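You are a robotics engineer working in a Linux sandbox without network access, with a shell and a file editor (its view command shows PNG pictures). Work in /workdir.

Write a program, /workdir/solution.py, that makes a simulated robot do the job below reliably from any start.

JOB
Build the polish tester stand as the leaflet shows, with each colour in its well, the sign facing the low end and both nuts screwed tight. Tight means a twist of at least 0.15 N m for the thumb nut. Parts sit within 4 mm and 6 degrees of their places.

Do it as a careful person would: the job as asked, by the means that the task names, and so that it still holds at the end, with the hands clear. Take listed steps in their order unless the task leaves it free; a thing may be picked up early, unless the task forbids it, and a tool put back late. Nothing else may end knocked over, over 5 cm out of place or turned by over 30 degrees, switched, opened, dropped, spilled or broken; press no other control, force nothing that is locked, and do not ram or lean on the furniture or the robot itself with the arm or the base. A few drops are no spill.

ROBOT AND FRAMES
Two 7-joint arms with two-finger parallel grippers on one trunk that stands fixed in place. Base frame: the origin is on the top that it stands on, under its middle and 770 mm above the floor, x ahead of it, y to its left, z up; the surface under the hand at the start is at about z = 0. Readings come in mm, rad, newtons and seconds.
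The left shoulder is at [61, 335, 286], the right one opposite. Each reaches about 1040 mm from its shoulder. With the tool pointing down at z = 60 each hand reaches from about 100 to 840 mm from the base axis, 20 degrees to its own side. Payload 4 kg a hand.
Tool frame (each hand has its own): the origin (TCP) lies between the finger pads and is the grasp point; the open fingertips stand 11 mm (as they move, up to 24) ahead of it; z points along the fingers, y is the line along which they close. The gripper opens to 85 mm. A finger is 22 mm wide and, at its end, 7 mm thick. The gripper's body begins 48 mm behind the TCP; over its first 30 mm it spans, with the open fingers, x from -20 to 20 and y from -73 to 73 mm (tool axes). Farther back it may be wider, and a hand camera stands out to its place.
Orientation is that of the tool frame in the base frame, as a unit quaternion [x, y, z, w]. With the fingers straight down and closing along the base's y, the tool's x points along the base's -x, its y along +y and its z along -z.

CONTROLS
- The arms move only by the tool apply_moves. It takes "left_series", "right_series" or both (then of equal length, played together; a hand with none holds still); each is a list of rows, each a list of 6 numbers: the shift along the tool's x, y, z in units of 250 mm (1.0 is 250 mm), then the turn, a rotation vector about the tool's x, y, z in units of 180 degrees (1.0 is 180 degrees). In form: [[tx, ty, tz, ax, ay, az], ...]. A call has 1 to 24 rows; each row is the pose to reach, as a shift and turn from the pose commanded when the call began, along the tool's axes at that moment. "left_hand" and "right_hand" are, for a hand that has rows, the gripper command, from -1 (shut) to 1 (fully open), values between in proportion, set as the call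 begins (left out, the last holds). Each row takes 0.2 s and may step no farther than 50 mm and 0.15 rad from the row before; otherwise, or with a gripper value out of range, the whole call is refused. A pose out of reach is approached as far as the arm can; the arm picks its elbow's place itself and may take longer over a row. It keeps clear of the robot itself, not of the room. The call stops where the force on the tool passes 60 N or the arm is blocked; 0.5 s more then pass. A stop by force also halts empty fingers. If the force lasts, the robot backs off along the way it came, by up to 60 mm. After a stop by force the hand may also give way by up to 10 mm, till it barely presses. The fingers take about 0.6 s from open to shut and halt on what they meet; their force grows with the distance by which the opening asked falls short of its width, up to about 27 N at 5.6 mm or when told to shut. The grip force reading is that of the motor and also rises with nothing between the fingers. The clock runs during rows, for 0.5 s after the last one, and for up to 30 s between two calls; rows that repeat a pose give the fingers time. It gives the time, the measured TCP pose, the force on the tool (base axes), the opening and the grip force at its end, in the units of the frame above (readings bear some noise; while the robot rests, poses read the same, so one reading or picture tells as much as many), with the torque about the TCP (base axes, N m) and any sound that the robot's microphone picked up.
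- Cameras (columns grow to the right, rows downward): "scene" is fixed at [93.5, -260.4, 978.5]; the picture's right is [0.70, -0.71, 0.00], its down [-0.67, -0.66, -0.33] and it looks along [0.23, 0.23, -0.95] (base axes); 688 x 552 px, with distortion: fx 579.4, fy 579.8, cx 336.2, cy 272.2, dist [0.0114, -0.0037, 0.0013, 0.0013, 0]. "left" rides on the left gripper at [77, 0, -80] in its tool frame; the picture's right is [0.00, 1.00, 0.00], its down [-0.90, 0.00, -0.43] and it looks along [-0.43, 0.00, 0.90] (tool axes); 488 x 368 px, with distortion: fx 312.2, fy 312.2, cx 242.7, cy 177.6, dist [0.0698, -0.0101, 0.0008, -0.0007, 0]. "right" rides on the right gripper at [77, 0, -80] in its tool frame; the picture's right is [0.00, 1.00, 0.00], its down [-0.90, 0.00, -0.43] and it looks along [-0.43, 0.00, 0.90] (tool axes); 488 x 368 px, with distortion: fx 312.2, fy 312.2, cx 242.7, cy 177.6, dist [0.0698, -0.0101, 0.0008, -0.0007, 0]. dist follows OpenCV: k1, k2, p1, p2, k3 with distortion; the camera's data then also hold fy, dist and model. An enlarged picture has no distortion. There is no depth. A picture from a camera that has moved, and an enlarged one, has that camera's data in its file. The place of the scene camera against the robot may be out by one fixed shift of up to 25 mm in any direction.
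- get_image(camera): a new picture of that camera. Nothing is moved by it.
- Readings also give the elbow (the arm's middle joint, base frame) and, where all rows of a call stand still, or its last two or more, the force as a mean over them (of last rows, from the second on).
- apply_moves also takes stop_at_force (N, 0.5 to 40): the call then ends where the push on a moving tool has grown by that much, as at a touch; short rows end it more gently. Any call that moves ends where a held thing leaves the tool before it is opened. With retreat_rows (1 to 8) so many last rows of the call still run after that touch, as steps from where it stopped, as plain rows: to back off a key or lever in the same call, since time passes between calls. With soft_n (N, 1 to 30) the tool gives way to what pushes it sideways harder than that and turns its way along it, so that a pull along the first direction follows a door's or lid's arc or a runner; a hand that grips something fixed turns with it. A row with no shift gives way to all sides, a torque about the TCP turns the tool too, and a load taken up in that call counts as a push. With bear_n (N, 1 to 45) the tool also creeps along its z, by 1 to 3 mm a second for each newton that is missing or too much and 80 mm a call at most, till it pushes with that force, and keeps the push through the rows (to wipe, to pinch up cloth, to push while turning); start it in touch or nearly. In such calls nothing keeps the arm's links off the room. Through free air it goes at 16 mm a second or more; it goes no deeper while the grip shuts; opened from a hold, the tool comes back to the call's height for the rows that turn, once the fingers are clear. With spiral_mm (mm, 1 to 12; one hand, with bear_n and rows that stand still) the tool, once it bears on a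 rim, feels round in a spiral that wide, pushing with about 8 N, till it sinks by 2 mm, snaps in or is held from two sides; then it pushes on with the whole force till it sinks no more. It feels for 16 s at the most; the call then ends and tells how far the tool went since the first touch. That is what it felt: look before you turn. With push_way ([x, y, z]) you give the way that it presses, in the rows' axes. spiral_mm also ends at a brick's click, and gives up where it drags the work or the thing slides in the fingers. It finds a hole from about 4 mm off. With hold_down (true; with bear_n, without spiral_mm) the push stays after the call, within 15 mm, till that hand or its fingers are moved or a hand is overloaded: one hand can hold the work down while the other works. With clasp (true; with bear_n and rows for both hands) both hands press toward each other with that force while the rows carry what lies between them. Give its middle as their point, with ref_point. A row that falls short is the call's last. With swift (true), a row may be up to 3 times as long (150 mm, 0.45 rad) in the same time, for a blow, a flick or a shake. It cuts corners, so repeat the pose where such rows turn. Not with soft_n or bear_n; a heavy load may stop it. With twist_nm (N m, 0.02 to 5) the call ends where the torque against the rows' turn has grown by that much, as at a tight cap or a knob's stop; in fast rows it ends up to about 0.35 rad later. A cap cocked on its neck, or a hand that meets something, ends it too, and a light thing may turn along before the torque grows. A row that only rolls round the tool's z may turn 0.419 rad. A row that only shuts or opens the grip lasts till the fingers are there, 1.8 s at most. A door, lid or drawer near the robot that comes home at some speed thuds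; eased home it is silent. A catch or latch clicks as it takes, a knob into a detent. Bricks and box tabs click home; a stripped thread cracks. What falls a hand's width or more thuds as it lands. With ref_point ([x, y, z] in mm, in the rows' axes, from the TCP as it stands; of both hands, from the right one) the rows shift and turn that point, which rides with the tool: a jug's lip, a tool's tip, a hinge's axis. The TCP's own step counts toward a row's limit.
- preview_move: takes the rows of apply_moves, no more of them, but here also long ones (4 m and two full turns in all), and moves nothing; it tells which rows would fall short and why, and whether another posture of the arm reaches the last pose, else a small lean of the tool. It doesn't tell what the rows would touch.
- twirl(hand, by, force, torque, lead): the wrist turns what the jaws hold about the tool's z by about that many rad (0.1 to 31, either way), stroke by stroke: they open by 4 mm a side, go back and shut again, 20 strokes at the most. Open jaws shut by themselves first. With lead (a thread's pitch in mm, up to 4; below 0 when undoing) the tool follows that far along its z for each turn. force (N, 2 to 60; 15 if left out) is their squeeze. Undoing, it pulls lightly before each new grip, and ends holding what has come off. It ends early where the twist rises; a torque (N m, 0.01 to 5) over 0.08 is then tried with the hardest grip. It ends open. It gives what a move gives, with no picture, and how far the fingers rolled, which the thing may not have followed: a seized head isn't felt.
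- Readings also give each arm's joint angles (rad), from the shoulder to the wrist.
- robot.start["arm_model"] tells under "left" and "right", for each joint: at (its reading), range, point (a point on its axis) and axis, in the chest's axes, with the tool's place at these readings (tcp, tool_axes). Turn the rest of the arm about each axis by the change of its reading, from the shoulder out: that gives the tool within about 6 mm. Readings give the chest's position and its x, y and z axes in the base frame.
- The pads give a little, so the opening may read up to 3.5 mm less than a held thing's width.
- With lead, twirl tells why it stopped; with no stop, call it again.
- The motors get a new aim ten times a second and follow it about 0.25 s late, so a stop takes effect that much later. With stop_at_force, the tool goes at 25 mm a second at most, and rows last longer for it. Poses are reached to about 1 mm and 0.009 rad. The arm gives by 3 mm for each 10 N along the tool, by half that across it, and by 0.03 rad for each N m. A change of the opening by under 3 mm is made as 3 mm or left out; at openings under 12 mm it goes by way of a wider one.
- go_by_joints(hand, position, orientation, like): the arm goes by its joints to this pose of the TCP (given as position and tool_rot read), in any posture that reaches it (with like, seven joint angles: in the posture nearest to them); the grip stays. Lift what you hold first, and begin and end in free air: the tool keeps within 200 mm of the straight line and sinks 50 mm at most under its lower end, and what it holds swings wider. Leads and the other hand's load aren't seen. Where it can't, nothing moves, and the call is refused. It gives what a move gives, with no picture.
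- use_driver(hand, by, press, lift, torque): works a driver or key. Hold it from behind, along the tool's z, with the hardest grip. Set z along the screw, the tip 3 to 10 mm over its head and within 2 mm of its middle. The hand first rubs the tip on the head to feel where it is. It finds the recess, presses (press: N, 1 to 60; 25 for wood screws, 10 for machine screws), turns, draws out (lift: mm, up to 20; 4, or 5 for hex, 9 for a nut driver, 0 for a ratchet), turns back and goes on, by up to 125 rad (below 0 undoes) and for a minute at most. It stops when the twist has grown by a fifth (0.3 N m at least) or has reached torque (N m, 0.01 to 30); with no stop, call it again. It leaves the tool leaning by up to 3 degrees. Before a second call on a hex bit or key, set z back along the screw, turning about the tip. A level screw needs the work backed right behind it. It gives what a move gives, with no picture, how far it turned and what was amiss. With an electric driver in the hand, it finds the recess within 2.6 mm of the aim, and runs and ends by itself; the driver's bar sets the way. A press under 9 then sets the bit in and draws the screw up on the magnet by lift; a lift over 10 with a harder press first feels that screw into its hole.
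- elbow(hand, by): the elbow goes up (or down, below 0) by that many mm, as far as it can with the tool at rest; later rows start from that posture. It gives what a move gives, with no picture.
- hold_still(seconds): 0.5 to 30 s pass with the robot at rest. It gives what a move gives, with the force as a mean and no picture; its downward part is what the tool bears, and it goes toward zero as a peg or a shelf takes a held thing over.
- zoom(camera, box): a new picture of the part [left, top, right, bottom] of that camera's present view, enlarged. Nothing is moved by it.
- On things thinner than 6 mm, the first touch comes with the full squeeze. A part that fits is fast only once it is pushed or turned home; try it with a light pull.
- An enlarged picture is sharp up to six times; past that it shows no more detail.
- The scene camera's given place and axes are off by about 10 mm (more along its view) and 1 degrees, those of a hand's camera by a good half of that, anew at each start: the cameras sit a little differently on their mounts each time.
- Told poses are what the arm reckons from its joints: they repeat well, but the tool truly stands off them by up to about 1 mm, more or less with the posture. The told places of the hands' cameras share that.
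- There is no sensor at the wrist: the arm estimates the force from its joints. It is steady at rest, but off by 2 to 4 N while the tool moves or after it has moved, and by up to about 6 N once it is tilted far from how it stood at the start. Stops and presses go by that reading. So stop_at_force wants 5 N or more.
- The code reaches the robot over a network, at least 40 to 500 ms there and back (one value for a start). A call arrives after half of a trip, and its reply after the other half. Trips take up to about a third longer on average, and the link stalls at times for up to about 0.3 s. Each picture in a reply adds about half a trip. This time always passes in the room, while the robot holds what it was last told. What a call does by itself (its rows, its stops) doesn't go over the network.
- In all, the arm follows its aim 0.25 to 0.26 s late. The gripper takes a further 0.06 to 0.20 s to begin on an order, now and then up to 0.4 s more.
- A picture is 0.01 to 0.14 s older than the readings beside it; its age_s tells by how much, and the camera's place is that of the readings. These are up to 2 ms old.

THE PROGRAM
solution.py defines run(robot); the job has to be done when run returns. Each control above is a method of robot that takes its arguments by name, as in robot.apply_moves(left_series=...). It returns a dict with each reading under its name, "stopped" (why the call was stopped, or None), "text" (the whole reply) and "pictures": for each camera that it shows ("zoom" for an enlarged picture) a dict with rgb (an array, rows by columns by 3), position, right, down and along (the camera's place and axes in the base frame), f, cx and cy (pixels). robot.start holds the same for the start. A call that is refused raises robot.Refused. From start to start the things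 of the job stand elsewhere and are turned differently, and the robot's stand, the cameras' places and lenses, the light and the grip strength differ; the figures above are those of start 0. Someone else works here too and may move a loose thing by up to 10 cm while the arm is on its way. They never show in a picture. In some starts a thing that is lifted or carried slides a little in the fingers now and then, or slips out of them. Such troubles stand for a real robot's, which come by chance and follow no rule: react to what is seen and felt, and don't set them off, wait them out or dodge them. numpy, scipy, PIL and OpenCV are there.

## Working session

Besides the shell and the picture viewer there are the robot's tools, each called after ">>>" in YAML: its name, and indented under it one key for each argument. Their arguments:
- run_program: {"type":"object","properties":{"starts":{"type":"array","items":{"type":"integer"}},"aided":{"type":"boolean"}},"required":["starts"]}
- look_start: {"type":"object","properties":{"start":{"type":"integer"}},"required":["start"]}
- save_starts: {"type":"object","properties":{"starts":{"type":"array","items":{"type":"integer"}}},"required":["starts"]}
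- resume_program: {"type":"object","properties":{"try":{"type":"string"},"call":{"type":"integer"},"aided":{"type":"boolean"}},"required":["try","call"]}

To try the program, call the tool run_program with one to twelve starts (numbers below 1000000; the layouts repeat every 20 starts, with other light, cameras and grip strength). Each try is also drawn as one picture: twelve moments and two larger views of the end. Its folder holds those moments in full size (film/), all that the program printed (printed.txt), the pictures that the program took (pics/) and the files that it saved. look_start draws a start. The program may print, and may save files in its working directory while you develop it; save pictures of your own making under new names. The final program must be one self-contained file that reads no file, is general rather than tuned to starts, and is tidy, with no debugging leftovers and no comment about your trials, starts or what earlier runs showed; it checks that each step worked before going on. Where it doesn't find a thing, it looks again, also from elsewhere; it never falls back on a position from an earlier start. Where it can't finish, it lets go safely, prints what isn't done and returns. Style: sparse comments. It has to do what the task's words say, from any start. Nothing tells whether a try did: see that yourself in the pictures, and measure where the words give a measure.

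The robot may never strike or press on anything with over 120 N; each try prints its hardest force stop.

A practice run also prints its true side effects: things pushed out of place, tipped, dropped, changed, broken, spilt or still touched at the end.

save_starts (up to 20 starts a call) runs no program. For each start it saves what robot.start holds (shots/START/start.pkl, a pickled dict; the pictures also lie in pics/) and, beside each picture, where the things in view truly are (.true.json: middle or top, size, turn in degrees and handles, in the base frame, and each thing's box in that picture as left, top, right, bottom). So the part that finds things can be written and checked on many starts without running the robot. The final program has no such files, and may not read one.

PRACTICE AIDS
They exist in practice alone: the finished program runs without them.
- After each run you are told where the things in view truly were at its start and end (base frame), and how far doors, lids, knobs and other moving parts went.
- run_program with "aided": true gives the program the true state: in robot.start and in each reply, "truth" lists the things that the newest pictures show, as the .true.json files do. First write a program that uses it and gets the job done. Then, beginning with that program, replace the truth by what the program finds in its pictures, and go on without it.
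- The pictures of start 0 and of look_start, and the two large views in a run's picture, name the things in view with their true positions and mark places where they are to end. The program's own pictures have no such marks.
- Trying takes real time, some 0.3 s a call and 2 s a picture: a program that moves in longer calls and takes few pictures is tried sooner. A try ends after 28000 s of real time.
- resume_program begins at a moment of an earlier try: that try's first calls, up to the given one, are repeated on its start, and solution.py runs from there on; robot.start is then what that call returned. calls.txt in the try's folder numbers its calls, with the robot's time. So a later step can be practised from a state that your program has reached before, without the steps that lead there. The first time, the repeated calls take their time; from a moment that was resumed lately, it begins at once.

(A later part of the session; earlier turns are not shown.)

```bash
cd /workdir; cat src/f_arm.py src/g_plan.py
```

```text
# ---------------------------------------------------------------- the arms

class Setback(Exception):
    """A step failed in a way that another attempt may mend."""


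@lru_cache
def hand_balls(gap, shut):
    """Balls (x, y, z, radius) that cover the hand: its fingers open to gap, reaching as far as they do at width shut."""
    g, tip, own = gap / 2, fingertip(shut), fingertip(gap)
    joint, knuckle = np.array([g + 25.5, own - 51]), np.array([np.interp(gap, [0, 40, 85], [55, 61, 62]), np.interp(gap, [0, 85], [-63, -87])])
    finger = [(x, g + 3.5, tip - 3.5 - d, 3.5) for x in (-7.5, 0, 7.5) for d in (0, 7, 15, 24, 33)]
    finger += [(x, g + 10, own - d, 5) for x in (-4, 4) for d in (14, 22, 30, 37)]
    finger += [(x, g + y, own - d, 6.5) for x in (-8, 8) for y, d in ((9, 44), (17, 45))]
    finger += [(x, *p, 8) for x in (-7, 7) for p in np.linspace(joint, knuckle, 4)]
    finger += [(x, *p, 6) for x in (-14, 14) for p in np.linspace((g + 8, own - 46), (13, -72), 3)]
    body = [(0, y, -68, 20) for y in (-16, 0, 16)] + [(0, y, -92, 25) for y in (-22, 22)] + [(-46, y, z, 19) for y in (-6, 6) for z in (-88, -104)]
    body += [(77, 0, -84, 21), (55, 0, -95, 12), (0, 0, -120, 42), (55, -25, -170, 32), (55, 25, -170, 32)]
    body += [(0, 0, z, 48) for z in (-160, -200, -240, -280, -315)]
    return np.array(finger + [(x, -y, z, r) for x, y, z, r in finger] + body, float)


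def paced(poses, step, swing):
    """Rows along a path, none longer than step (mm) or swing (rad), easing in and out."""
    u = np.r_[0, np.cumsum([max(d / step, w / swing) for d, w in map(apart, poses, poses[1:])])]
    weights = np.r_[0.5, np.ones(int(np.ceil(u[-1] - 1))), 0.5] if u[-1] > 0.5 else np.ones(1)
    at_rows = np.interp(np.cumsum(weights) / weights.sum() * u[-1], u + 1e-9 * np.arange(len(u)), np.arange(len(u)))
    return [between(poses[k], poses[k + 1], s - k) for s in at_rows for k in [min(int(s), len(u) - 2)]]


class Arm:
    def __init__(self, robot, hand):
        self.robot, self.hand, self.side = robot, hand, 1 if hand == "left" else -1
        model = robot.start["arm_model"][hand]
        P = np.array(model["point"], float)
        self.shoulder = np.r_[P[0, :2], P[1, 2]] + robot.start["chest position"]
        self.upper, self.fore, self.tool = (np.linalg.norm(b - a) for a, b in ((P[1], P[3]), (P[3], P[5]), (P[5], model["tcp"])))
        self.signs = np.array([-self.side, 1, self.side, 1, self.side, 1, self.side])
        self.held = self.grasp = self.leg = None
        self.working = True
        self.note(robot.start)
        picture = robot.start["pictures"][hand]
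        self.camera = inv(self.T) @ camera_pose(picture)
        self.lens = picture["f"], np.array([picture["cx"], picture["cy"]]), np.array(picture["rgb"].shape[1::-1])
        self.mount, self.wood = np.eye(4), None

    def note(self, reply):
        read = lambda name: np.array(reply[self.hand + "_" + name], float)
        self.T = pose(read("position"), Rotation.from_quat(read("tool_rot")).as_matrix())
        self.joints, self.gap = read("joint angles") * self.signs, float(read("finger_gap"))
        self.force, self.torque, self.elbow = read("ft_force"), read("torque"), read("elbow")
        self.aim = self.T
        self.carry_along()
        return reply

    @property
    def fingers(self):
        return Body(finger_shape(round(self.gap)), self.T)

    def carry_along(self):
        if self.held:
            self.held.T = self.T @ self.grasp

    # ---- kinematics, with the elbow up

    def solve(self, T):
        """Joint angles for a pose or a stack of them, and how far (rad) they are from the nearest limit."""
        w = T[..., :3, 3] - self.tool * T[..., :3, 2] - self.shoulder
        a1, r = np.arctan2(w[..., 1], w[..., 0]), np.hypot(w[..., 0], w[..., 1])
        a4 = np.arccos(np.clip((r ** 2 + w[..., 2] ** 2 - self.upper ** 2 - self.fore ** 2) / (2 * self.upper * self.fore), -1, 1))
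        a2 = np.arctan2(r, w[..., 2]) - np.arctan2(self.fore * np.sin(a4), self.upper + self.fore * np.cos(a4))
        c, s, C, S = np.cos(a1), np.sin(a1), np.cos(a2 + a4), np.sin(a2 + a4)
        forearm = np.stack([c * C, s * C, -S, -s, c, 0 * c, c * S, s * S, C], -1).reshape(*a1.shape, 3, 3)
        R = forearm @ T[..., :3, :3]
        a5, a6, a7 = np.arctan2(R[..., 1, 2], R[..., 0, 2]), np.arccos(np.clip(R[..., 2, 2], -1, 1)), np.arctan2(-R[..., 2, 1], R[..., 2, 0])
        slack = np.min([2.1 - abs(a1), 2.1 - abs(a2), 2.49 - a4, a4 - 0.3, 2.4 - abs(a5), 2.0 - a6, a6 - 0.25, 2.92 - abs(a7)], 0)
        return np.stack([a1, a2, 0 * a1, a4, a5, a6, a7], -1), slack

    def forward(self, a):
        return (at(*self.shoulder) @ rz(a[0]) @ ry(a[1]) @ at(z=self.upper) @ ry(a[3]) @ at(z=self.fore)
                @ rz(a[4]) @ ry(a[5]) @ rz(a[6] + np.pi) @ at(z=self.tool))

    def lowest(self, T):
        """The height of the lowest point of the hand and what it holds, at a pose or a stack of them."""
        B = hand_balls(60.0, 0.0)
        if self.held:
            B = np.r_[B, np.pad(carry(self.grasp, self.held.shape.edges[::3, 0]), ((0, 0), (0, 1)))]
        return (T[..., 2, :3] @ B[:, :3].T - B[:, 3]).min(-1) + T[..., 2, 3]

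    def sweep(self, A, B):
        """A path between two poses on which every joint turns evenly and the height changes evenly."""
        a, b = self.solve(A)[0], self.solve(B)[0]
        a[6] = self.joints[6] + wrap(a[6] - self.joints[6])
        s = np.linspace(0, 1, 4 + int(4 * np.abs(b - a).max()))
        path = [self.forward(a + (b - a) * t) for t in s]
        for T, t in zip(path, s):
            T[2, 3] = max(T[2, 3] - 40, A[2, 3] * (1 - t) + B[2, 3] * t)
        return [A, *path[1:-1], B]

    # ---- moving

    def play(self, rows, gap=None, **options):
        """Runs through poses. Rows count from the robot's last aim, which is kept track of. Returns why it stopped early, if it did."""
        for k in range(0, len(rows), 24):
            steps, last = [inv(self.aim) @ T for T in rows[k:k + 24]], rows[k:k + 24][-1]
            call = {self.hand + "_series": [np.r_[D[:3, 3] / 250, turn_of(D) / np.pi].tolist() for D in steps]}
            if gap is not None and k == 0:
                call[self.hand + "_hand"] = float(np.clip(gap / 42.6 - 1, -1, 1))
            reply = self.note(self.robot.apply_moves(**call, **options))
            if self.held and self.gap < self.leg.width - 5:
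                self.held.forget()
                self.held = None
                self.grip(85)
                raise Setback("it slipped out of the fingers")
            distance, angle = apart(self.T, last)
            if reply["stopped"] or distance > 6 or angle > 0.05:
                return reply["stopped"] or "out of reach"
            self.aim = between(last, self.T, 0.3)
        return None

    def go(self, *legs, gap=None, brisk=False):
        """Moves along paths one after another; a path is a pose or a list of poses."""
        pace, rows = (70, 0.25) if brisk and not self.held else (44, 0.135), []
        for leg in legs:
            path = [rows[-1] if rows else self.aim, *(leg if isinstance(leg, list) else [leg])]
            if not rows or np.dot(apart(path[0], path[-1]), (1, 100)) > 0.5:
                rows += paced(path, *pace)
        why = self.play(rows + rows[-1:], gap, **({"swift": True} if pace[0] > 50 else {}))
        if why:
            raise Setback(f"the {self.hand} arm stopped: {why}")

    def feel(self, T, force=7.0, step=5.0):
        """Moves straight to a pose unless something is in the way. Returns whether something was."""
        n = int(np.clip(np.ceil(apart(self.aim, T)[0] / step), 1, 24))
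        return bool(self.play([between(self.aim, T, (k + 1) / n) for k in range(n)], stop_at_force=force))

    def grip(self, gap):
        self.play([self.aim], gap)

    def work_in(self, force):
        """Bears down and feels round for the way in."""
        self.play([self.aim] * 2, bear_n=force, spiral_mm=2.5, push_way=(-self.T[2, :3]).tolist())

    @property
    def sag(self):
        """How much lower the elbow is than it could be."""
        return self.shoulder[2] + self.upper * np.cos(self.solve(self.T)[0][1]) - self.elbow[2]

    def lift_elbow(self):
        self.note(self.robot.elbow(hand=self.hand, by=round(self.sag)))

    # ---- looking

    def look(self, points=None, margin=12.0):
        """A picture of everything in view, or an enlarged one of some points with a margin (mm) round them."""
        f, centre, size = self.lens
        lo, hi = np.zeros(2), size.astype(float)
        if points is not None:
            Q = carry(inv(self.T @ self.camera @ self.mount), points)
            uv, pad = f * Q[:, :2] / np.maximum(Q[:, 2:], 20) + centre, f * margin / np.maximum(Q[:, 2:], 20)
            a, b = np.clip((uv - pad).min(0), 0, size), np.clip((uv + pad).max(0), 0, size)
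            half = size / 2 * np.clip(((b - a) / size).max(), 0.2, 1)
            middle = np.clip((a + b) / 2, half, size - half)
            lo, hi = middle - half, middle + half
        picture = self.robot.zoom(camera=self.hand, box=[int(round(v)) for v in (*lo, *hi)])["pictures"]["zoom"]
        self.T = camera_pose(picture) @ inv(self.camera)
        self.carry_along()
        view = View(picture, self.mount, [self.fingers])
        view.arm, view.wood = self, wood_tone(view, tone(WOOD) if self.wood is None else self.wood, self.wood is not None)
        if self.wood is None:
            self.wood = view.wood
        return view


# ---------------------------------------------------------------- choosing grips

BACK = 40.0          # the hand comes and goes along its fingers from this far
PLAY = 14.0          # the fingers open this much wider than what they take

# Where a part may be taken: a point between the pads, the closing axis, the width there,
# how far the fingertips may reach past the point (best first) and a price.
X, Y = np.eye(3)[:2]
HOLDS = {SIDE: [((0, POST_Y, 134), X, 10, [17], 0), ((0, 0, 54), X, 10, [8], 0.8), ((0, POST_Y, 100), Y, 24, [3, -3], 1.5)],
         BRACE: [((x, 0, 22), Y, 8, [13], abs(x) / 80) for x in (0, -16, 16)],
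         TRAY: [((x, 0, 7.5), Y, 44, [5, 2], abs(x) / 60) for x in (0, -22, 22)],
         SIGN: [((0, 0, 38), Y, 8, [14], 0), ((0, 0, 28), X, 80.4, [6, 3, -3], 1.5)],
         BOTTLE: [((0, 0, 58), Y, 18, [12, 5], 0), ((0, 0, 19), Y, 31, [10, 4], 0.7)],
         NUT: [((0, 0, 11), Y, 25.5, [4, 1, -2], 0)]}


def opening(width):
    return min(width + PLAY, 85.0)


@lru_cache
def grips_of(shape):
    """Tool poses in the part's frame, their widths and their prices."""
    grips = []
    for point, axis, width, depths, price in HOLDS[shape]:
        shut, wide = hand_balls(width + 1.6, width), hand_balls(opening(width), width)
        for rank, depth in enumerate(depths):
            for y in (axis, -axis):
                for a in rad(np.arange(-180, 180, 15)):
                    z = turn(y * a) @ -UP
                    G = pose(point + z * (depth - fingertip(width)), np.c_[np.cross(y, z), y, z])
                    if all((shape.distance(carry(G @ at(z=-back), B[:, :3])) - B[:, 3]).min() > 0.3
                           for B, back in ((shut, 0), (wide, 0), (wide, 15))):
                        camera_behind = shape is SIDE and G[1, 0] > 0.5
                        grips.append((G, width, price + 0.25 * rank + 0.3 * abs(a) + 0.6 * camera_behind))
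    return tuple(np.array(column) for column in zip(*grips))


def clearance(P, radii, bodies):
    """How far balls at points P (..., 3) keep from the table and from the bodies."""
    radii = np.broadcast_to(radii, P.shape[:-1]).ravel()
    P = P.reshape(-1, 3)
    least = min((P[:, 2] - radii).min(), 60.0)
    for body in bodies:
        near = np.linalg.norm(P - body.middle, axis=1) - radii < body.shape.radius + least
        if near.any():
            least = min(least, (body.shape.distance(carry(inv(body.T), P[near])) - radii[near]).min())
    return least


def room_for(arm, poses, gap, width, bodies):
    """How far the hand and the forearm keep from everything at these poses. The bulky parts must keep 3 mm more."""
    poses, B = np.array(poses), hand_balls(gap, width)
    a = arm.solve(poses)[0]
    elbow = arm.shoulder + arm.upper * np.c_[np.cos(a[:, 0]) * np.sin(a[:, 1]), np.sin(a[:, 0]) * np.sin(a[:, 1]), np.cos(a[:, 1])]
    wrist = poses[:, :3, 3] - arm.tool * poses[:, :3, 2]
    P = np.concatenate([carry(poses, B[:, :3]), np.linspace(wrist, elbow, 6, axis=1)], 1)
    return clearance(P, np.r_[B[:, 3] + 3 * (B[:, 3] > 10), np.full(6, 55)], bodies)


def stations(T):
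    """The poses that a hand passes as it takes a thing or leaves it."""
    return np.array([T, T @ at(z=-BACK), at(z=45) @ T, T @ at(z=-BACK / 2), at(z=20) @ T, at(z=90) @ T, at(z=50) @ T @ at(z=-BACK)])


def twins(shape, T):
    """Poses that look the same as T, as far as they offer other grips."""
    if shape not in ROUND:
        return [T] if shape in (SIDE, SIGN) else [T, T @ rz(np.pi)]
    if abs(T[2, 2]) > 0.95:
        return [T @ rz(a) for a in rad(np.arange(0, 180, 15))]
    return [T @ rz(np.arctan2(T[2, 1], T[2, 0]))]


class Leg:
    """One pick and place: the part is taken at start and left at end, which is its seat or a spot on the table."""

    def __init__(self, arm, G, width, start, end, final, price):
        self.arm, self.G, self.width, self.start, self.end, self.final, self.price = arm, G, width, start, end, final, price


def plan(arms, shape, source, seat, spots, bodies, allowed=None):
    """The first leg of the cheapest way from source to seat, which may lead over one or two of the spots. None if there is no way."""
    G, widths, prices = grips_of(shape)
    groups = [twins(shape, source), twins(shape, seat) if seat is not None else []] + [twins(shape, T) for T in spots]
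    owner = np.concatenate([[k] * len(group) for k, group in enumerate(groups)]).astype(int)
    placings = np.array([T for group in groups for T in group])
    tools = placings[None] @ G[:, None]
    B = hand_balls(40.0, 20.0)
    B = B[B[:, 3] > 10]
    lowest = (tools[..., 2, :3] @ B[:, :3].T - B[:, 3]).min(-1) + tools[..., 2, 3]
    tilt = np.arccos(np.clip(-tools[..., 2, 2], -1, 1))
    cost = []
    for arm in arms:
        slack = np.min([arm.solve(T)[1] for T in (tools, tools @ at(z=-BACK), at(z=45) @ tools)], 0)
        ease = tilt ** 2 + 0.6 * tilt + 0.06 / (np.abs(slack) + 0.04) + 0.8 * (arm.solve(at(z=170) @ tools)[1] < 0)
        cost.append(np.where((slack > 0) & (lowest > 3) & (tilt < 1.6), ease, np.inf))
    cost = np.array(cost)
    if allowed is not None:
        cost[:, :, owner == 1] += np.where(allowed(G), 0, np.inf)[:, None]
    price = prices + np.array([[0.0 if arm.working else 0.15] for arm in arms])
    checked = np.zeros(cost.shape, bool)
    for _ in range(900):
        total, stops = cheapest(cost, owner, price, len(groups))
        if not np.isfinite(total):
            return None
        fresh = [s for s in stops if not checked[s]]
        if not fresh:
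            (h, g, start), (_, _, end) = stops[:2]
            return Leg(arms[h], G[g], widths[g], placings[start], placings[end], owner[end] == 1, total)
        for h, g, k in fresh:
            room = room_for(arms[h], stations(tools[g, k]), opening(widths[g]), widths[g], bodies)
            cost[h, g, k] += 1.2 / room if room > 0.8 else np.inf
            checked[h, g, k] = True
    return None


def cheapest(cost, owner, price, count):
    """The cheapest chain of grips from group 0 to group 1 of the placings, as (price, [(hand, grip, placing), ...])."""
    flat, price = cost.reshape(-1, cost.shape[2]), price.ravel()
    reach, trail, best = np.r_[0, np.full(count - 1, np.inf)], [[] for _ in range(count)], (np.inf, [])
    for _ in range(3 if count > 2 else 1):
        taking = flat + reach[owner]
        taken = taking.argmin(1)
        leaving = (taking.min(1) + price)[:, None] + flat
        grip, value = leaving.argmin(0), leaving.min(0)
        reach, before, trail = np.full(count, np.inf), trail, [[] for _ in range(count)]
        for k in np.argsort(-value):
            if np.isfinite(value[k]) and owner[k] > 0:
                hand, g = divmod(grip[k], cost.shape[1])
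                reach[owner[k]] = value[k]
                trail[owner[k]] = before[owner[taken[grip[k]]]] + [(hand, g, taken[grip[k]]), (hand, g, k)]
        best = min(best, (reach[1], trail[1]), key=lambda way: way[0])
        reach[1] = np.inf
        reach += 2.0
    return best
```

```bash
cd /workdir; cat src/h_job.py
```

```text
# ---------------------------------------------------------------- the job

# How far above its seat a part meets what takes it.
ENTRY = {SIDE: 14.0, BRACE: 36.0, TRAY: 14.0, BOTTLE: 12.0, SIGN: 19.0, NUT: 11.0}
PITCH, TIGHT = 1.0, 0.25
NUDGES = ((0, 0), (0, 0), (0, 0), (0, 0.6), (0, -0.6), (0.6, 0), (-0.6, 0))
GLANCES = np.array([rz(roll) @ DOWN @ ry(pitch) @ rx(lean) for roll in rad(np.arange(0, 360, 15))
                    for pitch in rad(np.arange(-3, 4) * 12.7) for lean in rad(np.arange(-3, 4) * 12.7)])
SIDESTEPS = np.concatenate([np.zeros((1, 3))] + [r * ring(12) for r in range(8, 100, 8)])
DETOURS = np.array(sorted((p + z * UP for p in 2 * SIDESTEPS for z in range(0, 181, 30)), key=np.linalg.norm))


class Unfinished(Exception):
    """The job can't go on."""


class Job:
    def __init__(self, robot):
        self.robot, self.scene = robot, Scene()
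        self.arms = [Arm(robot, hand) for hand in HANDS]

    # ---- getting about

    def ceiling(self, arm):
        """The height above which a hand may travel."""
        return 32 + max([FLOOR_Z + STUD_Z] + [b.heights[1] for b in self.scene.known(self.scene.leaflet, arm.held)])

    def is_open_air(self, arm, T):
        fixtures = self.scene.fixtures()
        load = clearance(carry(T @ arm.grasp, arm.held.shape.skin), 12, fixtures) if arm.held else 60
        return min(room_for(arm, [T], 85.0, 0.0, fixtures), load) > 10

    def eased(self, arm, T, shifts):
        """Pose T with the first of these shifts that brings it within reach and into open air."""
        poses = np.repeat(T[None], len(shifts), 0)
        poses[:, :3, 3] += shifts
        slack = arm.solve(poses)[1]
        return next((P for P in poses[slack > min(0.02, slack.max() - 0.01)] if self.is_open_air(arm, P)), T)

    def column(self, arm, T):
        """The way up from pose T to above everything, as straight as the arm's reach allows."""
        rise = self.ceiling(arm) - arm.lowest(T)
        path, steps = [T], int(np.ceil(max(rise - 1, 0) / 45))
        for _ in range(steps):
            path.append(self.eased(arm, at(z=rise / steps) @ path[-1], SIDESTEPS))
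        return path

    def aloft(self, arm, T):
        return self.column(arm, T)[-1]

    def travel(self, arm, goal, gap=None):
        """Goes up, across above everything and down to a pose. The other arm gets out of the way first."""
        for other in self.arms:
            if other is not arm and other.working:
                self.park(other)
        arm.working = True
        self.cross(arm, goal, gap)

    def cross(self, arm, goal, gap=None):
        up, down = self.column(arm, arm.T), self.column(arm, goal)[::-1]
        if arm.sag > 45:
            arm.go(up)
            arm.lift_elbow()
            up = [up[-1]]
        across = [self.eased(arm, at(z=max(0, self.ceiling(arm) - arm.lowest(T))) @ T, DETOURS) for T in arm.sweep(up[-1], down[0])[1:-1]]
        arm.go(up, across + down[:1], down, gap=gap, brisk=len(up) == len(down) == 1)

    def park(self, arm):
        """Leaves an arm at its own side, with its camera on the stand."""
        target = np.array([300, 0, 110.0]) if self.scene.base.T is None else self.scene.base.middle + 100 * UP
        ray = target - (300, 600 * arm.side, 440)
        self.cross(arm, self.vantage(arm, target, np.linalg.norm(ray), ray, twist=0, aim=0.35), 85)
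        arm.working = False

    def vantage(self, arm, target, distance, along=None, twist=None, aim=-0.2):
        """A pose from which the camera has the target in view, looking along a direction if one is given, or None."""
        eye = arm.camera @ arm.mount
        poses, rays = GLANCES.copy(), GLANCES[:, :3, :3] @ eye[:3, :3] @ unit([0, aim, 1])
        poses[:, :3, 3] = target - distance * rays - poses[:, :3, :3] @ eye[:3, 3]
        farther = np.maximum(0, self.ceiling(arm) - arm.lowest(poses)) / np.maximum(-rays[:, 2], 0.1)
        poses[:, :3, 3] -= farther[:, None] * rays
        joints, slack = arm.solve(poses)
        cost = farther / 400 + 0.3 * np.abs(joints[:, 6] - (arm.joints[6] if twist is None else twist)) + 0.03 / (np.abs(slack) + 0.01)
        cost += 1.5 * np.arccos(np.clip(-poses[:, 2, 2], -1, 1)) if along is None else 4 * np.linalg.norm(rays - unit(along), axis=1)
        return next((poses[k] for k in np.argsort(cost) if slack[k] > 0.04 and self.is_open_air(arm, poses[k])), None)

    def nearer(self, p):
        """The arm that reaches a point with more ease."""
        return min(self.arms, key=lambda arm: abs(np.linalg.norm((p - arm.shoulder)[:2]) - 400) - 60 * arm.working)

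    def behold(self, arm, target, distance, points=None, **wishes):
        """Goes to where a target can be seen from and takes a picture."""
        T = self.vantage(arm, np.asarray(target, float), distance, **wishes)
        if T is None:
            raise Setback("there is nowhere to look at it from")
        self.travel(arm, T)
        return arm.look(points, 30.0)

    # ---- finding things

    def survey(self):
        scene, wide = self.scene, []
        for arm in self.arms:
            arm.working = False
        for arm in self.arms[::-1]:
            wide.append(self.behold(arm, (310, 265 * arm.side - 35, 0), 540, along=-UP, twist=0, aim=0))
            arm.working = False
        for arm in self.arms:
            arm.working = True
        for _ in range(3):
            scene.base.T = search(wide, [Body(BASE, UPRIGHT, "brown")], headings_for(BASE, UPRIGHT), (100, -300), (520, 300), count=1)[0][1]
            x, y, _ = scene.base.middle
            close = []
            for arm in self.arms:
                wide.append(self.behold(arm, (330, y + 260 * arm.side - 30, 0), 540, along=-UP, twist=arm.side * QUARTER, aim=0))
                for twist in arm.side * np.array([QUARTER, 0, -QUARTER]):
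                    close.append(self.behold(arm, (x, y, FLOOR_Z), 335, scene.base.points, along=-UP, twist=twist, aim=-0.05))
            wide.append(self.behold(arm, (x + 170, y - 40, 0), 520, along=(0.25, 0.1, -1), twist=0, aim=0))
            if self.calibrate(wide, close):
                break
        else:
            raise Unfinished("the base or its gold strip wasn't found")
        scene.find_all(wide)
        for y in (-330, 330, 0):
            if any(b.T is None for b in [scene.leaflet, *scene.boards, *scene.parts]):
                arm = self.nearer(np.array([400, y, 0]))
                wide.append(self.behold(arm, (340, y, 0), 560, along=-UP, twist=-arm.side * QUARTER, aim=0))
                scene.find_all(wide)

    def calibrate(self, wide, close):
        """Finds how the cameras sit on the hands, and which way the base faces. Tells if that worked."""
        base, pairs = self.scene.base, []
        for view in close:
            seen = sight_base(view, base.T)
            pairs += [(view, base, *pair[2:]) for pair in pair_edges([view], [seen], [], 0.5)] if seen else []
        if any(sum(pair[0].arm is arm for pair in pairs) < 2 for arm in self.arms):
            return False
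        groups = [[v for v in wide + close if v.arm is arm] for arm in self.arms]
        mounts = [Freedom(views, [v.told for v in views], (4, 4, 10), 0.4) for views in groups]
        freedoms = [*mounts, Freedom([base], base.T, (20, 20, 0.3), (0.05, 0.05, 5)), *(Freedom([v], v.told, 0.4, 0.08) for v in wide + close)]
        for trust in (100, 10, 1):
            adjust(pairs, freedoms, trust=trust)
        fit(wide + close, [base], freedoms, reaches=(3, 2, 1, 0.6))
        for arm, mount in zip(self.arms, mounts):
            arm.mount = pose(mount.moved[:3], turn(mount.moved[3:])) @ arm.mount
        for view in wide + close:
            view.T = view.told @ view.arm.mount
        front, back = (np.mean([gold_strip(v, base.T @ rz(a)) for v in close]) for a in (0, np.pi))
        base.T = base.T @ rz(np.pi * (back > front))
        return agreement(close, base, within=1.0)[0] > 0.45 and abs(front - back) > 0.04

    def seek(self, part):
        """Looks for a part where it was last, then all over the table."""
        scene, (x, y, _) = self.scene, self.scene.base.middle
        places = [] if part.last is None else [(*np.clip(part.last[:2], (180, -480), (520, 480)), 0)]
        for target in places + [(x, y, 0), (310, y - 290, 0), (310, y + 270, 0), (200, 0, 0), (500, y - 250, 0), (500, y + 250, 0)]:
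            arm = self.nearer(np.array(target))
            views = [self.behold(arm, target, 470, along=(0, s / 5, -1), twist=s * QUARTER, aim=-0.1) for s in (arm.side, -arm.side)]
            scene.update(views[0])
            if part.T is None:
                scene.locate(part, views)
            if part.T is not None:
                return
        raise Unfinished(f"the {part.name} wasn't found")

    def find_stand(self, arm):
        for twist in (None, -arm.side * QUARTER, arm.side * QUARTER):
            if self.scene.follow_stand(self.behold(arm, self.scene.base.middle, 480, twist=twist)):
                return
        raise Setback("the stand isn't where it was")

    def read_sign(self, sign):
        """Looks at the sign's faces till it has seen the lettering, and turns its frame to suit."""
        faces = [sign.T, sign.T @ rz(np.pi)]
        for k in 2 * sorted((0, 1), key=lambda k: faces[k][0, 1] + 3 * faces[k][2, 1]):
            arm = self.nearer(sign.middle)
            view = self.behold(arm, sign.middle, 330, sign.points, along=0.6 * faces[k][:3, 1] - UP, aim=-0.05)
            trial = Body(SIGN, faces[k])
            if self.scene.settle(trial, [view], self.scene.known(sign, self.scene.leaflet)) < 0.3:
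                sign.forget()
                raise Setback("it isn't where it was")
            if place(inv(trial.T), view.T[:3, 3])[1] < -40 and lettering(view, trial.T) > 35:
                sign.T = trial.T
                return
        raise Setback("its lettering wasn't seen")

    # ---- taking and leaving

    def choose(self, part):
        scene, shape = self.scene, part.shape
        allowed = (lambda G: G[:, 2, 2] < -0.999) if shape is NUT else None
        way = lambda spots: plan(self.arms, shape, part.T, scene.seat(part), spots, scene.obstacles(part), allowed)
        leg = way([]) or way(scene.spots_for(part))
        if leg is None:
            part.forget()
            raise Setback("there is no way to take it")
        return leg

    def take(self, part):
        scene, shape = self.scene, part.shape
        if part.T is None:
            self.seek(part)
        if shape is SIGN:
            self.read_sign(part)
        leg = self.choose(part)
        arm, before = leg.arm, part.T
        far = self.behold(arm, part.middle, 330, twist=arm.solve(leg.start @ leg.G)[0][6])
        scene.update(far)
        if part.T is None or scene.settle(part, [far], scene.known(part, scene.leaflet)) < 0.2:
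            part.T = before
            part.forget()
            raise Setback("it isn't where it was")
        if np.linalg.norm(part.middle - place(before, shape.middle)) > 25:
            raise Setback("it has been moved")
        leg = self.choose(part)
        arm, gap = leg.arm, opening(leg.width)
        self.travel(arm, leg.start @ leg.G @ at(z=-BACK), gap)
        if scene.study(part, [far, arm.look(part.points)]) < 0.35:
            part.forget()
            raise Setback("it doesn't look as expected")
        T = nearest_twin(shape, part.T, leg.start)
        tool = T @ leg.G
        if apart(T, leg.start)[1] > 0.25 or room_for(arm, stations(tool), gap, leg.width, scene.obstacles(part)) < 0:
            raise Setback("it lies otherwise than it seemed")
        arm.go(tool @ at(z=-BACK * 0.75))
        if arm.feel(tool, 9.0):
            raise Setback("the fingers met something")
        arm.grip(0)
        if abs(arm.gap - leg.width) > 4:
            arm.grip(gap)
            raise Setback(f"the fingers shut to {arm.gap:.0f} mm")
        arm.held, arm.grasp, arm.leg = part, inv(leg.G), leg
        arm.go(at(z=30) @ arm.T)
        return arm

    def watch(self, arm, points):
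        """A picture from the parked hand of what the working one does at the stand."""
        view = self.arms[arm is self.arms[0]].look(points, 35.0)
        view.blinds += [arm.fingers, Body(HAND, arm.T)]
        self.scene.line_up(view)
        return view

    def fit_load(self, arm, views):
        """Finds how the held part sits between the fingers, where it may have slid. Returns how well its edges agree."""
        part, others = arm.held, self.scene.known(arm.held, self.scene.leaflet)
        pads, best = arm.T @ at(z=6), 0
        for pitch in (None, 0, -5, 5, -10, 10, -16, 16, -24, 24):
            trial = Body(part.shape, moved(pads, [0, 0, 0, 0, rad(pitch or 0), 0]) @ part.T)
            if pitch is not None:
                snap(views, [trial], pads, lattice(x=(14, 1), z=(18, 1), pitch=(4, min(2.0, 50 / part.shape.radius))), others)
            fit(views, [trial], [Freedom([trial], pads, (2, 0.7, 2), (0.5, 1.5, 0.5))], others, (1.5, 1, 0.6, 0.5))
            share = np.mean([share * count / (count + 8) for view in views for share, count in [agreement([view], trial, others)]])
            if share > best + 0.04:
                best, found = share, trial.T
            if best > 0.75:
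                break
        if best > 0.3:
            arm.grasp = inv(arm.T) @ found
            arm.carry_along()
        return best

    def can_leave(self, arm, T):
        """Whether the arm can set its load down at pose T and get away."""
        tool = T @ inv(arm.grasp)
        poses, width = stations(tool), arm.leg.width
        return arm.solve(poses[:3])[1].min() > -0.03 and room_for(arm, poses, opening(width), width, self.scene.obstacles(arm.held)) > -0.5

    def release(self, arm):
        part, arm.held = arm.held, None
        arm.grip(opening(arm.leg.width))
        arm.go(arm.T @ at(z=-BACK))
        return part

    def put_down(self, arm):
        """Leaves the held part on a free spot."""
        scene, part = self.scene, arm.held
        spots = [arm.leg.end] if arm.leg.end is not None else []
        spots += [twin for T in scene.spots_for(part) for twin in twins(part.shape, T)]
        T = next((T for T in spots if self.can_leave(arm, T)), None)
        if T is None:
            raise Unfinished(f"there is nowhere to put the {part.name} down")
        arm.leg.end = None
        self.travel(arm, self.aloft(arm, T @ inv(arm.grasp)))
        scene.update(arm.look(), part)
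        if not self.can_leave(arm, T) or clearance(carry(T, part.shape.skin), 0, scene.known(part)) < 5:
            raise Setback("the spot isn't free")
        self.travel(arm, at(z=25) @ T @ inv(arm.grasp))
        self.fit_load(arm, [arm.look(part.points)])
        arm.go(at(z=8) @ T @ inv(arm.grasp))
        arm.feel(at(z=-2) @ T @ inv(arm.grasp), 6.0, 1.5)
        if part.T[2, 3] - T[2, 3] > 5:
            raise Setback("it met something on its way down")
        self.release(arm)
        part.T = T
        if scene.settle(part, [arm.look(part.points, 25.0)], scene.known(part, scene.leaflet)) < 0.3:
            part.forget()

    # ---- fitting parts

    def aim(self, arm):
        """Fits the stand and the held part in a close picture from each hand."""
        part = arm.held
        points = np.r_[part.points, carry(self.scene.seat(part), part.shape.edges[:, 0])]
        own = arm.look(points, 25.0)
        stand = self.scene.fit_stand([own], 4.0)
        if self.fit_load(arm, [own, self.watch(arm, points)]) < 0.3 or (stand is not None and stand < 0.3):
            raise Setback("the close pictures don't look as expected")

    def insert(self, arm):
        scene, part, leg = self.scene, arm.held, arm.leg
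        entry = ENTRY[part.shape] + 20 * (part.shape is TRAY and part.slot[1, 3] < 0)
        seat = lambda: nearest_twin(part.shape, scene.seat(part), leg.end)
        above = lambda z: at(z=z) @ seat() @ inv(arm.grasp)
        short = lambda: (part.points - carry(seat(), part.shape.edges[:, 0]))[:, 2].max()
        self.travel(arm, self.aloft(arm, above(entry)))
        view = arm.look()
        if not scene.follow_stand(view):
            self.find_stand(arm)
        scene.update(view, part)
        if self.can_leave(arm, seat()):
            self.travel(arm, above(entry + 26))
            self.aim(arm)
            sure = np.dot(apart(arm.T, above(entry + 26)), (1, 150)) < 5
            for attempt, nudge in enumerate(NUDGES):
                if attempt or not sure:
                    arm.go(at(z=max(0, entry + 8 - part.T[2, 3] + seat()[2, 3])) @ arm.aim, above(entry + 8))
                    self.aim(arm)
                shift = at(*scene.base.T[:3, :2] @ nudge)
                arm.go(shift @ above(entry + 4))
                arm.feel(shift @ above(-3), 7.0, 2.0)
                if part.shape is NUT:
                    return
                if short() > 3 and attempt > 2:
                    arm.work_in(14)
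                if short() < 3:
                    self.aim(arm)
                    if short() < 3:
                        return
            arm.go(at(z=entry + 8) @ arm.aim)
        leg.final, leg.end = False, None
        raise Setback("it doesn't go in from this grip")

    def screw(self, arm):
        """Turns the nut till it is tight."""
        part = arm.held
        self.aim(arm)
        arm.held = None
        for by in (1.5, 3, 12, 12, 12, 12, 12, 12, 12):
            reply = arm.note(self.robot.twirl(hand=arm.hand, by=by, force=15, torque=TIGHT, lead=PITCH))
            arm.look(part.points, 20.0)
            self.watch(arm, part.points)
            if reply["stopped"]:
                break
        arm.go(arm.T @ at(z=-BACK))
        return part

    def confirm(self, arm, part):
        """Checks in a close picture that a part sits in its place, and counts it to the stand."""
        scene = self.scene
        part.T = scene.seat(part)
        view = arm.look(part.points, 22.0)
        scene.stand.append(part)
        scene.fit_stand([view], 4.0)
        if agreement([view], part, scene.known(part, scene.leaflet), 0.8)[0] < 0.35:
            scene.stand.remove(part)
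            raise Setback("it doesn't sit in its place")

    def withdraw(self):
        for arm in self.arms:
            if arm.working and arm.lowest(arm.T) < self.ceiling(arm) - 20:
                arm.play(paced([arm.T, at(z=25) @ arm.T if arm.held else arm.T @ at(z=-25)], 20, 0.1))

    def install(self, part, slot, mates=()):
        part.slot, part.mates = slot, mates
        for _ in range(10):
            try:
                arm = next((arm for arm in self.arms if arm.held), None) or self.take(part)
                if not arm.leg.final:
                    self.put_down(arm)
                    continue
                self.insert(arm)
                self.confirm(arm, self.screw(arm) if part.shape is NUT else self.release(arm))
                return
            except Setback as why:
                print(f"{part.name}: {why}")
                self.withdraw()
        raise Unfinished(f"the {part.name} couldn't be fitted")

    def steps(self):
        """The leaflet's steps, as (part, its pose in the base's frame, the bodies that take it and where)."""
        scene = self.scene
        sides, trays, testers = scene.of(SIDE), scene.of(TRAY), {p.colour: p for p in scene.of(BOTTLE)}
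        both = [(side, np.array([x, 0, 0])) for side, x in zip(sides, (-SPAN, SPAN))]
        steps = [(side, at(p[0], 0, FLOOR_Z), []) for side, p in both]
        steps += [(scene.of(BRACE)[0], at(0, NOTCH_Y, FLOOR_Z + NOTCH_Z - 8.2), both)]
        steps += [(tray, at(0, y, FLOOR_Z + z), both) for tray, y, z in zip(trays, PEG_Y, STEP_Z)]
        steps += [(testers[colour], at(x, y, FLOOR_Z + z + WELL_Z), [(tray, np.zeros(3))])
                  for row, tray, y, z in zip(COLOURS, trays, PEG_Y, STEP_Z) for colour, x in zip(row, WELLS)]
        steps += [(scene.of(SIGN)[0], at(0, POST_Y, FLOOR_Z + POST_Z), both)]
        steps += [(nut, at(p[0], POST_Y, FLOOR_Z + POST_Z + 8), [(side, np.zeros(3))]) for nut, (side, p) in zip(scene.of(NUT), both)]
        return steps

    def build(self):
        if self.scene.base.T is None:
            self.survey()
        for part, slot, mates in self.steps():
            if part not in self.scene.stand:
                self.install(part, slot, mates)


def run(robot):
    job = Job(robot)
    try:
        job.build()
    except (Unfinished, Setback) as why:
        print("Not done:", why)
    for arm in job.arms:
        if arm.working:
            job.park(arm)
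```

```bash
cd /workdir; cat build.py hooks.py replay.py tmp/tr.py; cat tmp/fake.py
```

```text
# build.py final | dev [key=value ...] [resume=runs/DIR:steps_done]
import sys,glob,pickle,base64,zlib,cv2
src=''.join(open(f).read() for f in sorted(glob.glob('/workdir/src/*.py')))
def items(f):
    f=open(f,'rb')
    while True:
        try:yield pickle.load(f)
        except EOFError:return
if sys.argv[1]=='dev':
    cfg=dict(a.split('=') for a in sys.argv[2:]);res=None
    if 'resume' in cfg:
        d,k=cfg.pop('resume').split(':');start=next(items(d+'/rec.pkl'))[0]
        for p in start['pictures'].values():p['rgb']=cv2.imdecode(p['rgb'],1).shape
        st=[s for s in items(d+'/states.pkl') if len(s['stand'])-1==int(k)][-1];start.pop('truth',0)
        res=base64.b64encode(zlib.compress(pickle.dumps((start,st)))).decode();print('resume at call',st['n'])
    src+='\nCONFIG=%r\nRESUME=%r\n'%({k:float(v) for k,v in cfg.items()},res)+open('/workdir/hooks.py').read()
open('/workdir/solution.py','w').write(src);compile(src,'s','exec')


# ================= dev hooks
import pickle, time, base64, zlib, traceback
np.set_printoptions(precision=1, suppress=True, linewidth=200)
class Stop(BaseException): pass
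def pack(r):
    r = dict(r)
    if r.get('pictures'):
        r['pictures'] = {k: dict(p, rgb=cv2.imencode('.png', np.asarray(p['rgb'], np.uint8))[1]) for k, p in r['pictures'].items()}
    return r
def unpack(r):
    r = dict(r)
    if r.get('pictures'):
        r['pictures'] = {k: dict(p, rgb=cv2.imdecode(p['rgb'], 1)) for k, p in r['pictures'].items()}
    return r
class Dev: n = 0; t = 0; out = None; job = None; setbacks = 0; t0 = time.time(); text = ''
def log(*a):
    if Dev.out: print('[%d %.0fs]' % (Dev.n, Dev.t), *a, file=Dev.out, flush=True)
class Recorder:
    def __init__(s, robot, start): s.robot, s.start, s.Refused, s.f = robot, start, robot.Refused, open('rec.pkl', 'wb')
    def __getattr__(s, name):
        def call(**k):
            if time.time() - Dev.t0 > CONFIG.get('minutes', 70) * 60: raise Stop('time')
            r = getattr(s.robot, name)(**k); Dev.n += 1; Dev.t = r.get('t', Dev.t)
            pickle.dump((Dev.n, name, k, pack(r)), s.f); s.f.flush()
            extra = [l for l in r['text'].split('\n') if l and not l.startswith(('left_', 'right_', 't:', 'chest'))]
            extra = [l for l in extra if 'joints allow' not in l]; Dev.text = ' / '.join(extra)[:300]
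            if name == 'twirl': log(r['stopped'], [r[k['hand'] + x] for x in ('_position', '_finger_gap', '_ft_force', '_torque')], r[k['hand'] + '_joint angles'][-1], [t['centre'] for t in r.get('truth', []) if 'nut' in t['name']])
            if name not in ('zoom', 'apply_moves') or any('sound' in l or 'heard' in l or 'reach' in l or 'left the' in l for l in extra): log(name, ' / '.join(extra)[:400])
            return r
        return call
def state_of(job):
    sc = job.scene; B = [sc.base, sc.leaflet, *sc.boards, *sc.parts]
    return dict(n=Dev.n, B=[(b.T, b.last, b.slot) for b in B], stand=[B.index(b) for b in sc.stand], racks=[(r.shape is RACKS[SIDE], r.T) for r in sc.racks],
                arms=[{k: getattr(a, k) for k in ('T', 'aim', 'elbow', 'joints', 'gap', 'mount', 'wood', 'working', 'camera')} for a in job.arms])
def restore(job, st):
    sc = job.scene; B = [sc.base, sc.leaflet, *sc.boards, *sc.parts]; Dev.n = st['n']
    for b, v in zip(B, st['B']): b.T, b.last, b.slot = v
    sc.stand = [B[k] for k in st['stand']]; sc.racks = [Body(RACKS[SIDE if k else BRACE], T) for k, T in st['racks']]
    for a, v in zip(job.arms, st['arms']): a.__dict__.update(v)
def six(T): return '(%.1f %.1f %.1f | %.1f %.1f %.1f)' % (*T[:3, 3], *np.degrees(turn_of(T)))
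def spy(cls, name, before=None, after=None):
    f = getattr(cls, name)
    def g(*a, **k):
        c = before(*a, **k) if before else None
        r = f(*a, **k)
        if after: after(c, r, *a, **k)
        return r
    setattr(cls, name, g)
def r2(v): return v if v is None else '%.2f' % v
spy(Job, 'install', lambda j, p, *a: log('=====', p.name))
def checkpoint(c, r, j, *a):
    if Dev.out:
        with open('states.pkl', 'ab') as f: pickle.dump(state_of(j), f)
    log('checkpoint', len(j.scene.stand) - 1)
    if len(j.scene.stand) - 1 >= CONFIG.get('steps', 99): raise Stop('steps')
spy(Job, 'install', None, checkpoint); spy(Job, 'survey', None, checkpoint)
spy(Job, 'calibrate', None, lambda c, r, j, w, cl: log('calibrate', r, *[six(a.mount) for a in j.arms], six(j.scene.base.T), r2(agreement(cl, j.scene.base)[0])))
spy(Scene, 'find_all', None, lambda c, r, s, v: log('found', *['%s %s' % (b.name[:4], None if b.T is None else '%s/%.1f' % (b.middle.round().astype(int), b.T[2, 2])) for b in [s.leaflet, *s.boards, *s.parts]]))
spy(Job, 'choose', None, lambda c, l, j, p: log('plan', l.arm.hand, 'w%d' % l.width, six(l.G), 'tilts', np.degrees(np.arccos(np.clip(-np.array([(l.start @ l.G)[2, 2], (l.end @ l.G)[2, 2]]), -1, 1))).round(), l.final, r2(l.price)))
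spy(Scene, 'study', lambda s, p, v: p.T, lambda c, r, s, p, v: log('study', r2(r), six(inv(c) @ p.T), p.middle, r2(p.T[2, 2])))
spy(Job, 'fit_load', lambda j, a, v: a.grasp, lambda c, r, j, a, v: log('load', r2(r), six(a.leg.G @ a.grasp)))
spy(Scene, 'fit_stand', lambda s, *a: s.base.T, lambda c, r, s, *a: log('stand', r2(r), six(inv(c) @ s.base.T), *['%s%s' % (b.name[0], (inv(s.base.T @ b.slot) @ b.T)[:2, 3]) for b in s.stand[1:] if b.shape in (SIDE, TRAY)]))
def felt(c, r, a, T, *k):
    j = Dev.job; p = a.held
    log('feel', r, 'to go %.1f' % apart(a.T, T)[0], 'F', a.force - c, six(inv(nearest_twin(p.shape, j.scene.seat(p), p.T)) @ p.T) if p and a.leg.final else '', 'q3 %.2f' % a.joints[2])
spy(Arm, 'feel', lambda a, *k: a.force, felt)
spy(Arm, 'work_in', lambda a, f: a.T, lambda c, r, a, f: log('work_in', (a.T[:3, 3] - c[:3, 3]) @ Dev.job.scene.base.T[:3, :3], a.force, Dev.text))
spy(Scene, 'line_up', lambda s, v: v.T, lambda c, r, s, v: log('line_up', (place(v.T @ inv(c), s.base.middle) - s.base.middle) @ v.T[:3, :3], [r2(agreement([v], b, s.known())[0]) for b in s.stand[:4]]))
def aimed(c, r, j, a): p = a.held; log('   part vs seat', six(inv(nearest_twin(p.shape, j.scene.seat(p), p.T)) @ p.T))
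spy(Job, 'aim', None, aimed)
spy(Arm, 'grip', None, lambda c, r, a, g: log('grip %.0f -> %.1f' % (g, a.gap)))
spy(Body, 'forget', lambda b: log('forget', b.name))
spy(Scene, 'locate', None, lambda c, r, s, b, *a: b.last is not None and log('locate', b.name, None if b.T is None else (b.middle, r2(b.T[2, 2]))))
def confirmed(j, a, p):
    pass
def setback(j):
    Dev.setbacks += 1; log('SETBACK', traceback.format_exc().strip().split('\n')[-1])
    if Dev.setbacks >= CONFIG.get('setbacks', 99): raise Stop('setbacks')
spy(Job, 'withdraw', setback)
def made(c, r, j, robot):
    Dev.job = j
    if Dev.state: restore(j, Dev.state)
spy(Job, '__init__', None, made)
plain_run = run
def run(robot):
    start, Dev.state = robot.start, None
    if RESUME:
        start, Dev.state = pickle.loads(zlib.decompress(base64.b64decode(RESUME)))
        for p in start['pictures'].values(): p['rgb'] = np.zeros(p['rgb'], np.uint8)
    Dev.out = open('log.txt', 'w'); Dev.t0 = time.time(); rec = Recorder(robot, start)
    pickle.dump((pack(start), Dev.state), rec.f)
    try: plain_run(rec)
    except Stop as e: print('dev stop', e)
    except Exception: log(traceback.format_exc()); raise
    finally: log('END real %.0f s' % (time.time() - Dev.t0))
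# replay.py runs/DIR [calls whose pictures to draw ...]; old=1 env uses the run's own code
import sys,os,glob,pickle
d=sys.argv[1].rstrip('/');d=d if os.path.exists(d) else sorted(glob.glob('/workdir/runs/'+d+'*'))[0];WANT=[int(a) for a in sys.argv[2:] if a.isdigit()]
exec(open('/workdir/dev.py').read())
if os.environ.get('old'):exec(open(d+'/solution.py').read().split('\nCONFIG=')[0])
CONFIG={};RESUME=None;exec(open('/workdir/hooks.py').read())
def items(f):
    f=open(f,'rb')
    while True:
        try:yield pickle.load(f)
        except EOFError:return
VIEWS={};IMS=[];SNAP={}
class Tape:
    class Refused(Exception):pass
    def __init__(s):s.it=items(d+'/rec.pkl');st,Dev.state=next(s.it);s.start=unpack(st)
    def __getattr__(s,name):
        def call(**k):
            if Dev.n in VIEWS:
                sc=Dev.job.scene;SNAP[Dev.n]=[Body(b.shape,b.T,b.colour,b.name) for b in sc.known()]
                if Dev.n in WANT:
                    im=draw(VIEWS[Dev.n],sc.known(),float(os.environ.get('k',1.3)));cv2.putText(im,str(Dev.n),(5,18),0,.6,(0,0,255),2);IMS.append(im)
            if WANT and Dev.n>=max(WANT):raise Stop()
            try:n,nm,kk,r=next(s.it)
            except StopIteration:raise Stop()
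            if nm!=name:print('diverged at',n,name,nm);raise Stop()
            Dev.n=n;Dev.t=r.get('t',Dev.t);Dev.reply=r;return unpack(r)
        return call
def looked(c,v,a,*k):VIEWS[Dev.n]=v;v.truth=Dev.reply.get('truth');v.held=a.held and a.held.name
spy(Arm,'look',None,looked)
def play(verbose=False):
    global open
    Dev.out=sys.stdout if verbose else None;os.chdir('/workdir/tmp')
    try:plain_run(Tape())
    except Stop:pass
    os.chdir('/workdir')
    if IMS:grid(IMS,min(len(IMS),int(os.environ.get('nc',2))))
d=os.path.abspath(d)
if __name__=='__main__':play(bool(os.environ.get('v')))
import sys,pickle
f=open(sys.argv[1]+'/rec.pkl','rb');pickle.load(f);a,b=int(sys.argv[2]),int(sys.argv[3]);name=sys.argv[4]
while True:
    try:n,nm,k,r=pickle.load(f)
    except EOFError:break
    if a<=n<=b:
        if name=='q':
            for h in('left','right'):
                if h+'_series' in k or k.get('hand')==h:print(n,nm,h,r['t'],r[h+'_position'],r[h+'_joint angles'],r[h+'_elbow'])
        elif name=='text':print(n,nm,r['text'][-600:].replace('\n',' / '))
        elif r.get('truth') and nm=='zoom':print(n,[(t['centre'],t['yaw'],t['tilt']) for t in r['truth'] if name in t['name']])
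# kinematic stand-in: no pictures, truth poses; checks planning, reach and clearances
exec(open('dev.py').read())
import json
def layout(s):
    st=pickle.load(open('shots/%d/start.pkl'%s,'rb'))
    tr=[json.load(open(f)) for f in glob.glob('shots/%d/pics/*.true.json'%s)];tr=[t if isinstance(t,list) else t['things'] for t in tr]
    return st,truth_bodies(tr),([t for l in tr for t in l if t['name']=='leaflet']+[dict(centre=[690,0],yaw=-90)])[0]
class Fake:
    class Refused(Exception):pass
    def __init__(s,st):s.start=st;s.t=0
def sim(s,verbose=False):
    st,TB,L=layout(s);R=Fake(st);job=Job(R);sc=job.scene;log=[];worst={}
    sc.base.T=[b for b in TB if b.shape is BASE][0].T
    sc.leaflet.T=at(*L['centre'][:2])@rz(rad(L['yaw']))@resting(LEAFLET,rx(rad(55)))
    used=[]
    for p in sc.parts:
        c=[x for x in TB if x.shape is p.shape and x not in used and (p.shape is not BOTTLE or p.colour in x.name)]
        if c:p.T=c[0].T;used.append(c[0]);lo=p.heights[0];p.T=at(z=(8 if lo>4 else 0)-lo)@p.T
        else:log.append('no '+p.name)
    br=sc.of(BRACE)[0];T=br.T if br.T[1,0]<0 else br.T@rz(np.pi);sc.boards[0].T=T@at(0,-34,-8);sc.racks=[Body(RACKS[BRACE],T)]
    S=sorted([p for p in sc.of(SIDE) if p.T is not None],key=lambda p:-p.T[1,3]);sc.boards[1].T=S[0].T@at(-40,-40,-8);sc.racks+=[Body(RACKS[SIDE],p.T) for p in S]
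    def play(a,rows,gap=None,**o):
        if 'bear_n' in o:return
        if gap is not None:a.gap=gap if gap>0 else job.w
        R.t+=.7+.2*len(rows)*(1.0 if 'stop_at_force' not in o else 1)
        for T in rows:
            d,w=apart(a.T,T);k=3 if o.get('swift') else 1
            if d>50*k or w>.15*k:log.append('step %d %.2f'%(d,w))
            a.T=a.aim=T;j,sl=a.solve(T)
            if abs(j[6]-a.joints[6])>1 and R.t>9:log.append('jump %s %s'%(job.cur,a.hand))
            a.joints=j;a.carry_along()
            if sl<-.03 and R.t>9:worst[job.cur+' reach']=min(worst.get(job.cur+' reach',0),round(sl,2))
            r=room_for(a,[T],a.gap,a.gap,sc.obstacles(a.held,job.part))
            if a.held:r=min(r,clearance(carry(a.held.T,a.held.shape.skin),0,sc.known(a.held))-(0 if 'stop_at_force' not in o else -5))
            if verbose and (r<-2.5 or sl<-.03):
                who=[b.name or [k for k,v in globals().items() if v is b.shape][:1] for b in sc.obstacles(a.held,job.part) if room_for(a,[T],a.gap,a.gap,[b])<0 or (a.held and clearance(carry(a.held.T,a.held.shape.skin),0,[b])<0)]
                print(job.cur,a.hand,bool(a.held),[f.name for f in __import__('traceback').extract_stack()][-5:-2],T[:3,3].round(),T[:3,2].round(1),'r%.0f s%.2f'%(r,sl),j.round(1),who)
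            if r<-2.2:worst[job.cur+' hit']=min(worst.get(job.cur+' hit',0),round(r))
    Arm.play=play;Arm.look=lambda *a,**k:None;Arm.lift_elbow=lambda a:None
    for n,v in dict(update=None,settle=1,study=1,follow_stand=True,fit_stand=1).items():setattr(Scene,n,lambda *a,v=v,**k:v)
    Job.seek=lambda *a:1/0;Arm.sag=0;Job.watch=Job.aim=lambda *a:None;Job.fit_load=lambda *a:1;Job.read_sign=lambda *a:None
    def confirm(j,a,p):p.T=sc.seat(p);sc.stand.append(p)
    Job.confirm=confirm;Job.screw=lambda j,a:j.release(a)
    def choose(p,o=job.choose):
        t=time.time();l=o(p);job.w=l.width;job.n+=1
        if job.n%2==0:
            a=np.degrees(np.arccos(np.clip(-np.array([(l.start@l.G)[2,2],(l.end@l.G)[2,2]]),-1,1))).round()
            if a.max()>16 or not l.final or time.time()-t>1:log.append('%s:%s w%d %d/%d%s %.1fs'%(p.name[:4],l.arm.hand[0],l.width,*a,'' if l.final else '*',time.time()-t))
        return l
    job.choose=choose;job.n=0
    for p,slot,m in job.steps():
        job.cur=p.name[:4];job.part=p
        if p.T is None:p.T=sc.base.T@slot;p.slot=slot;sc.stand.append(p);continue
        try:job.install(p,slot,m)
        except Exception as e:
            log.append('FAIL %s %r'%(p.name,e));p.T=sc.base.T@slot;sc.stand.append(p)
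            for a in job.arms:a.held=None
            if verbose:import traceback;traceback.print_exc()
    print(s,'t=%d'%R.t,' | '.join(log),worst)
if __name__=='__main__':
    for s in map(int,sys.argv[1:]) if sys.argv[1:] else range(20):sim(s,bool(os.environ.get('v')))
```

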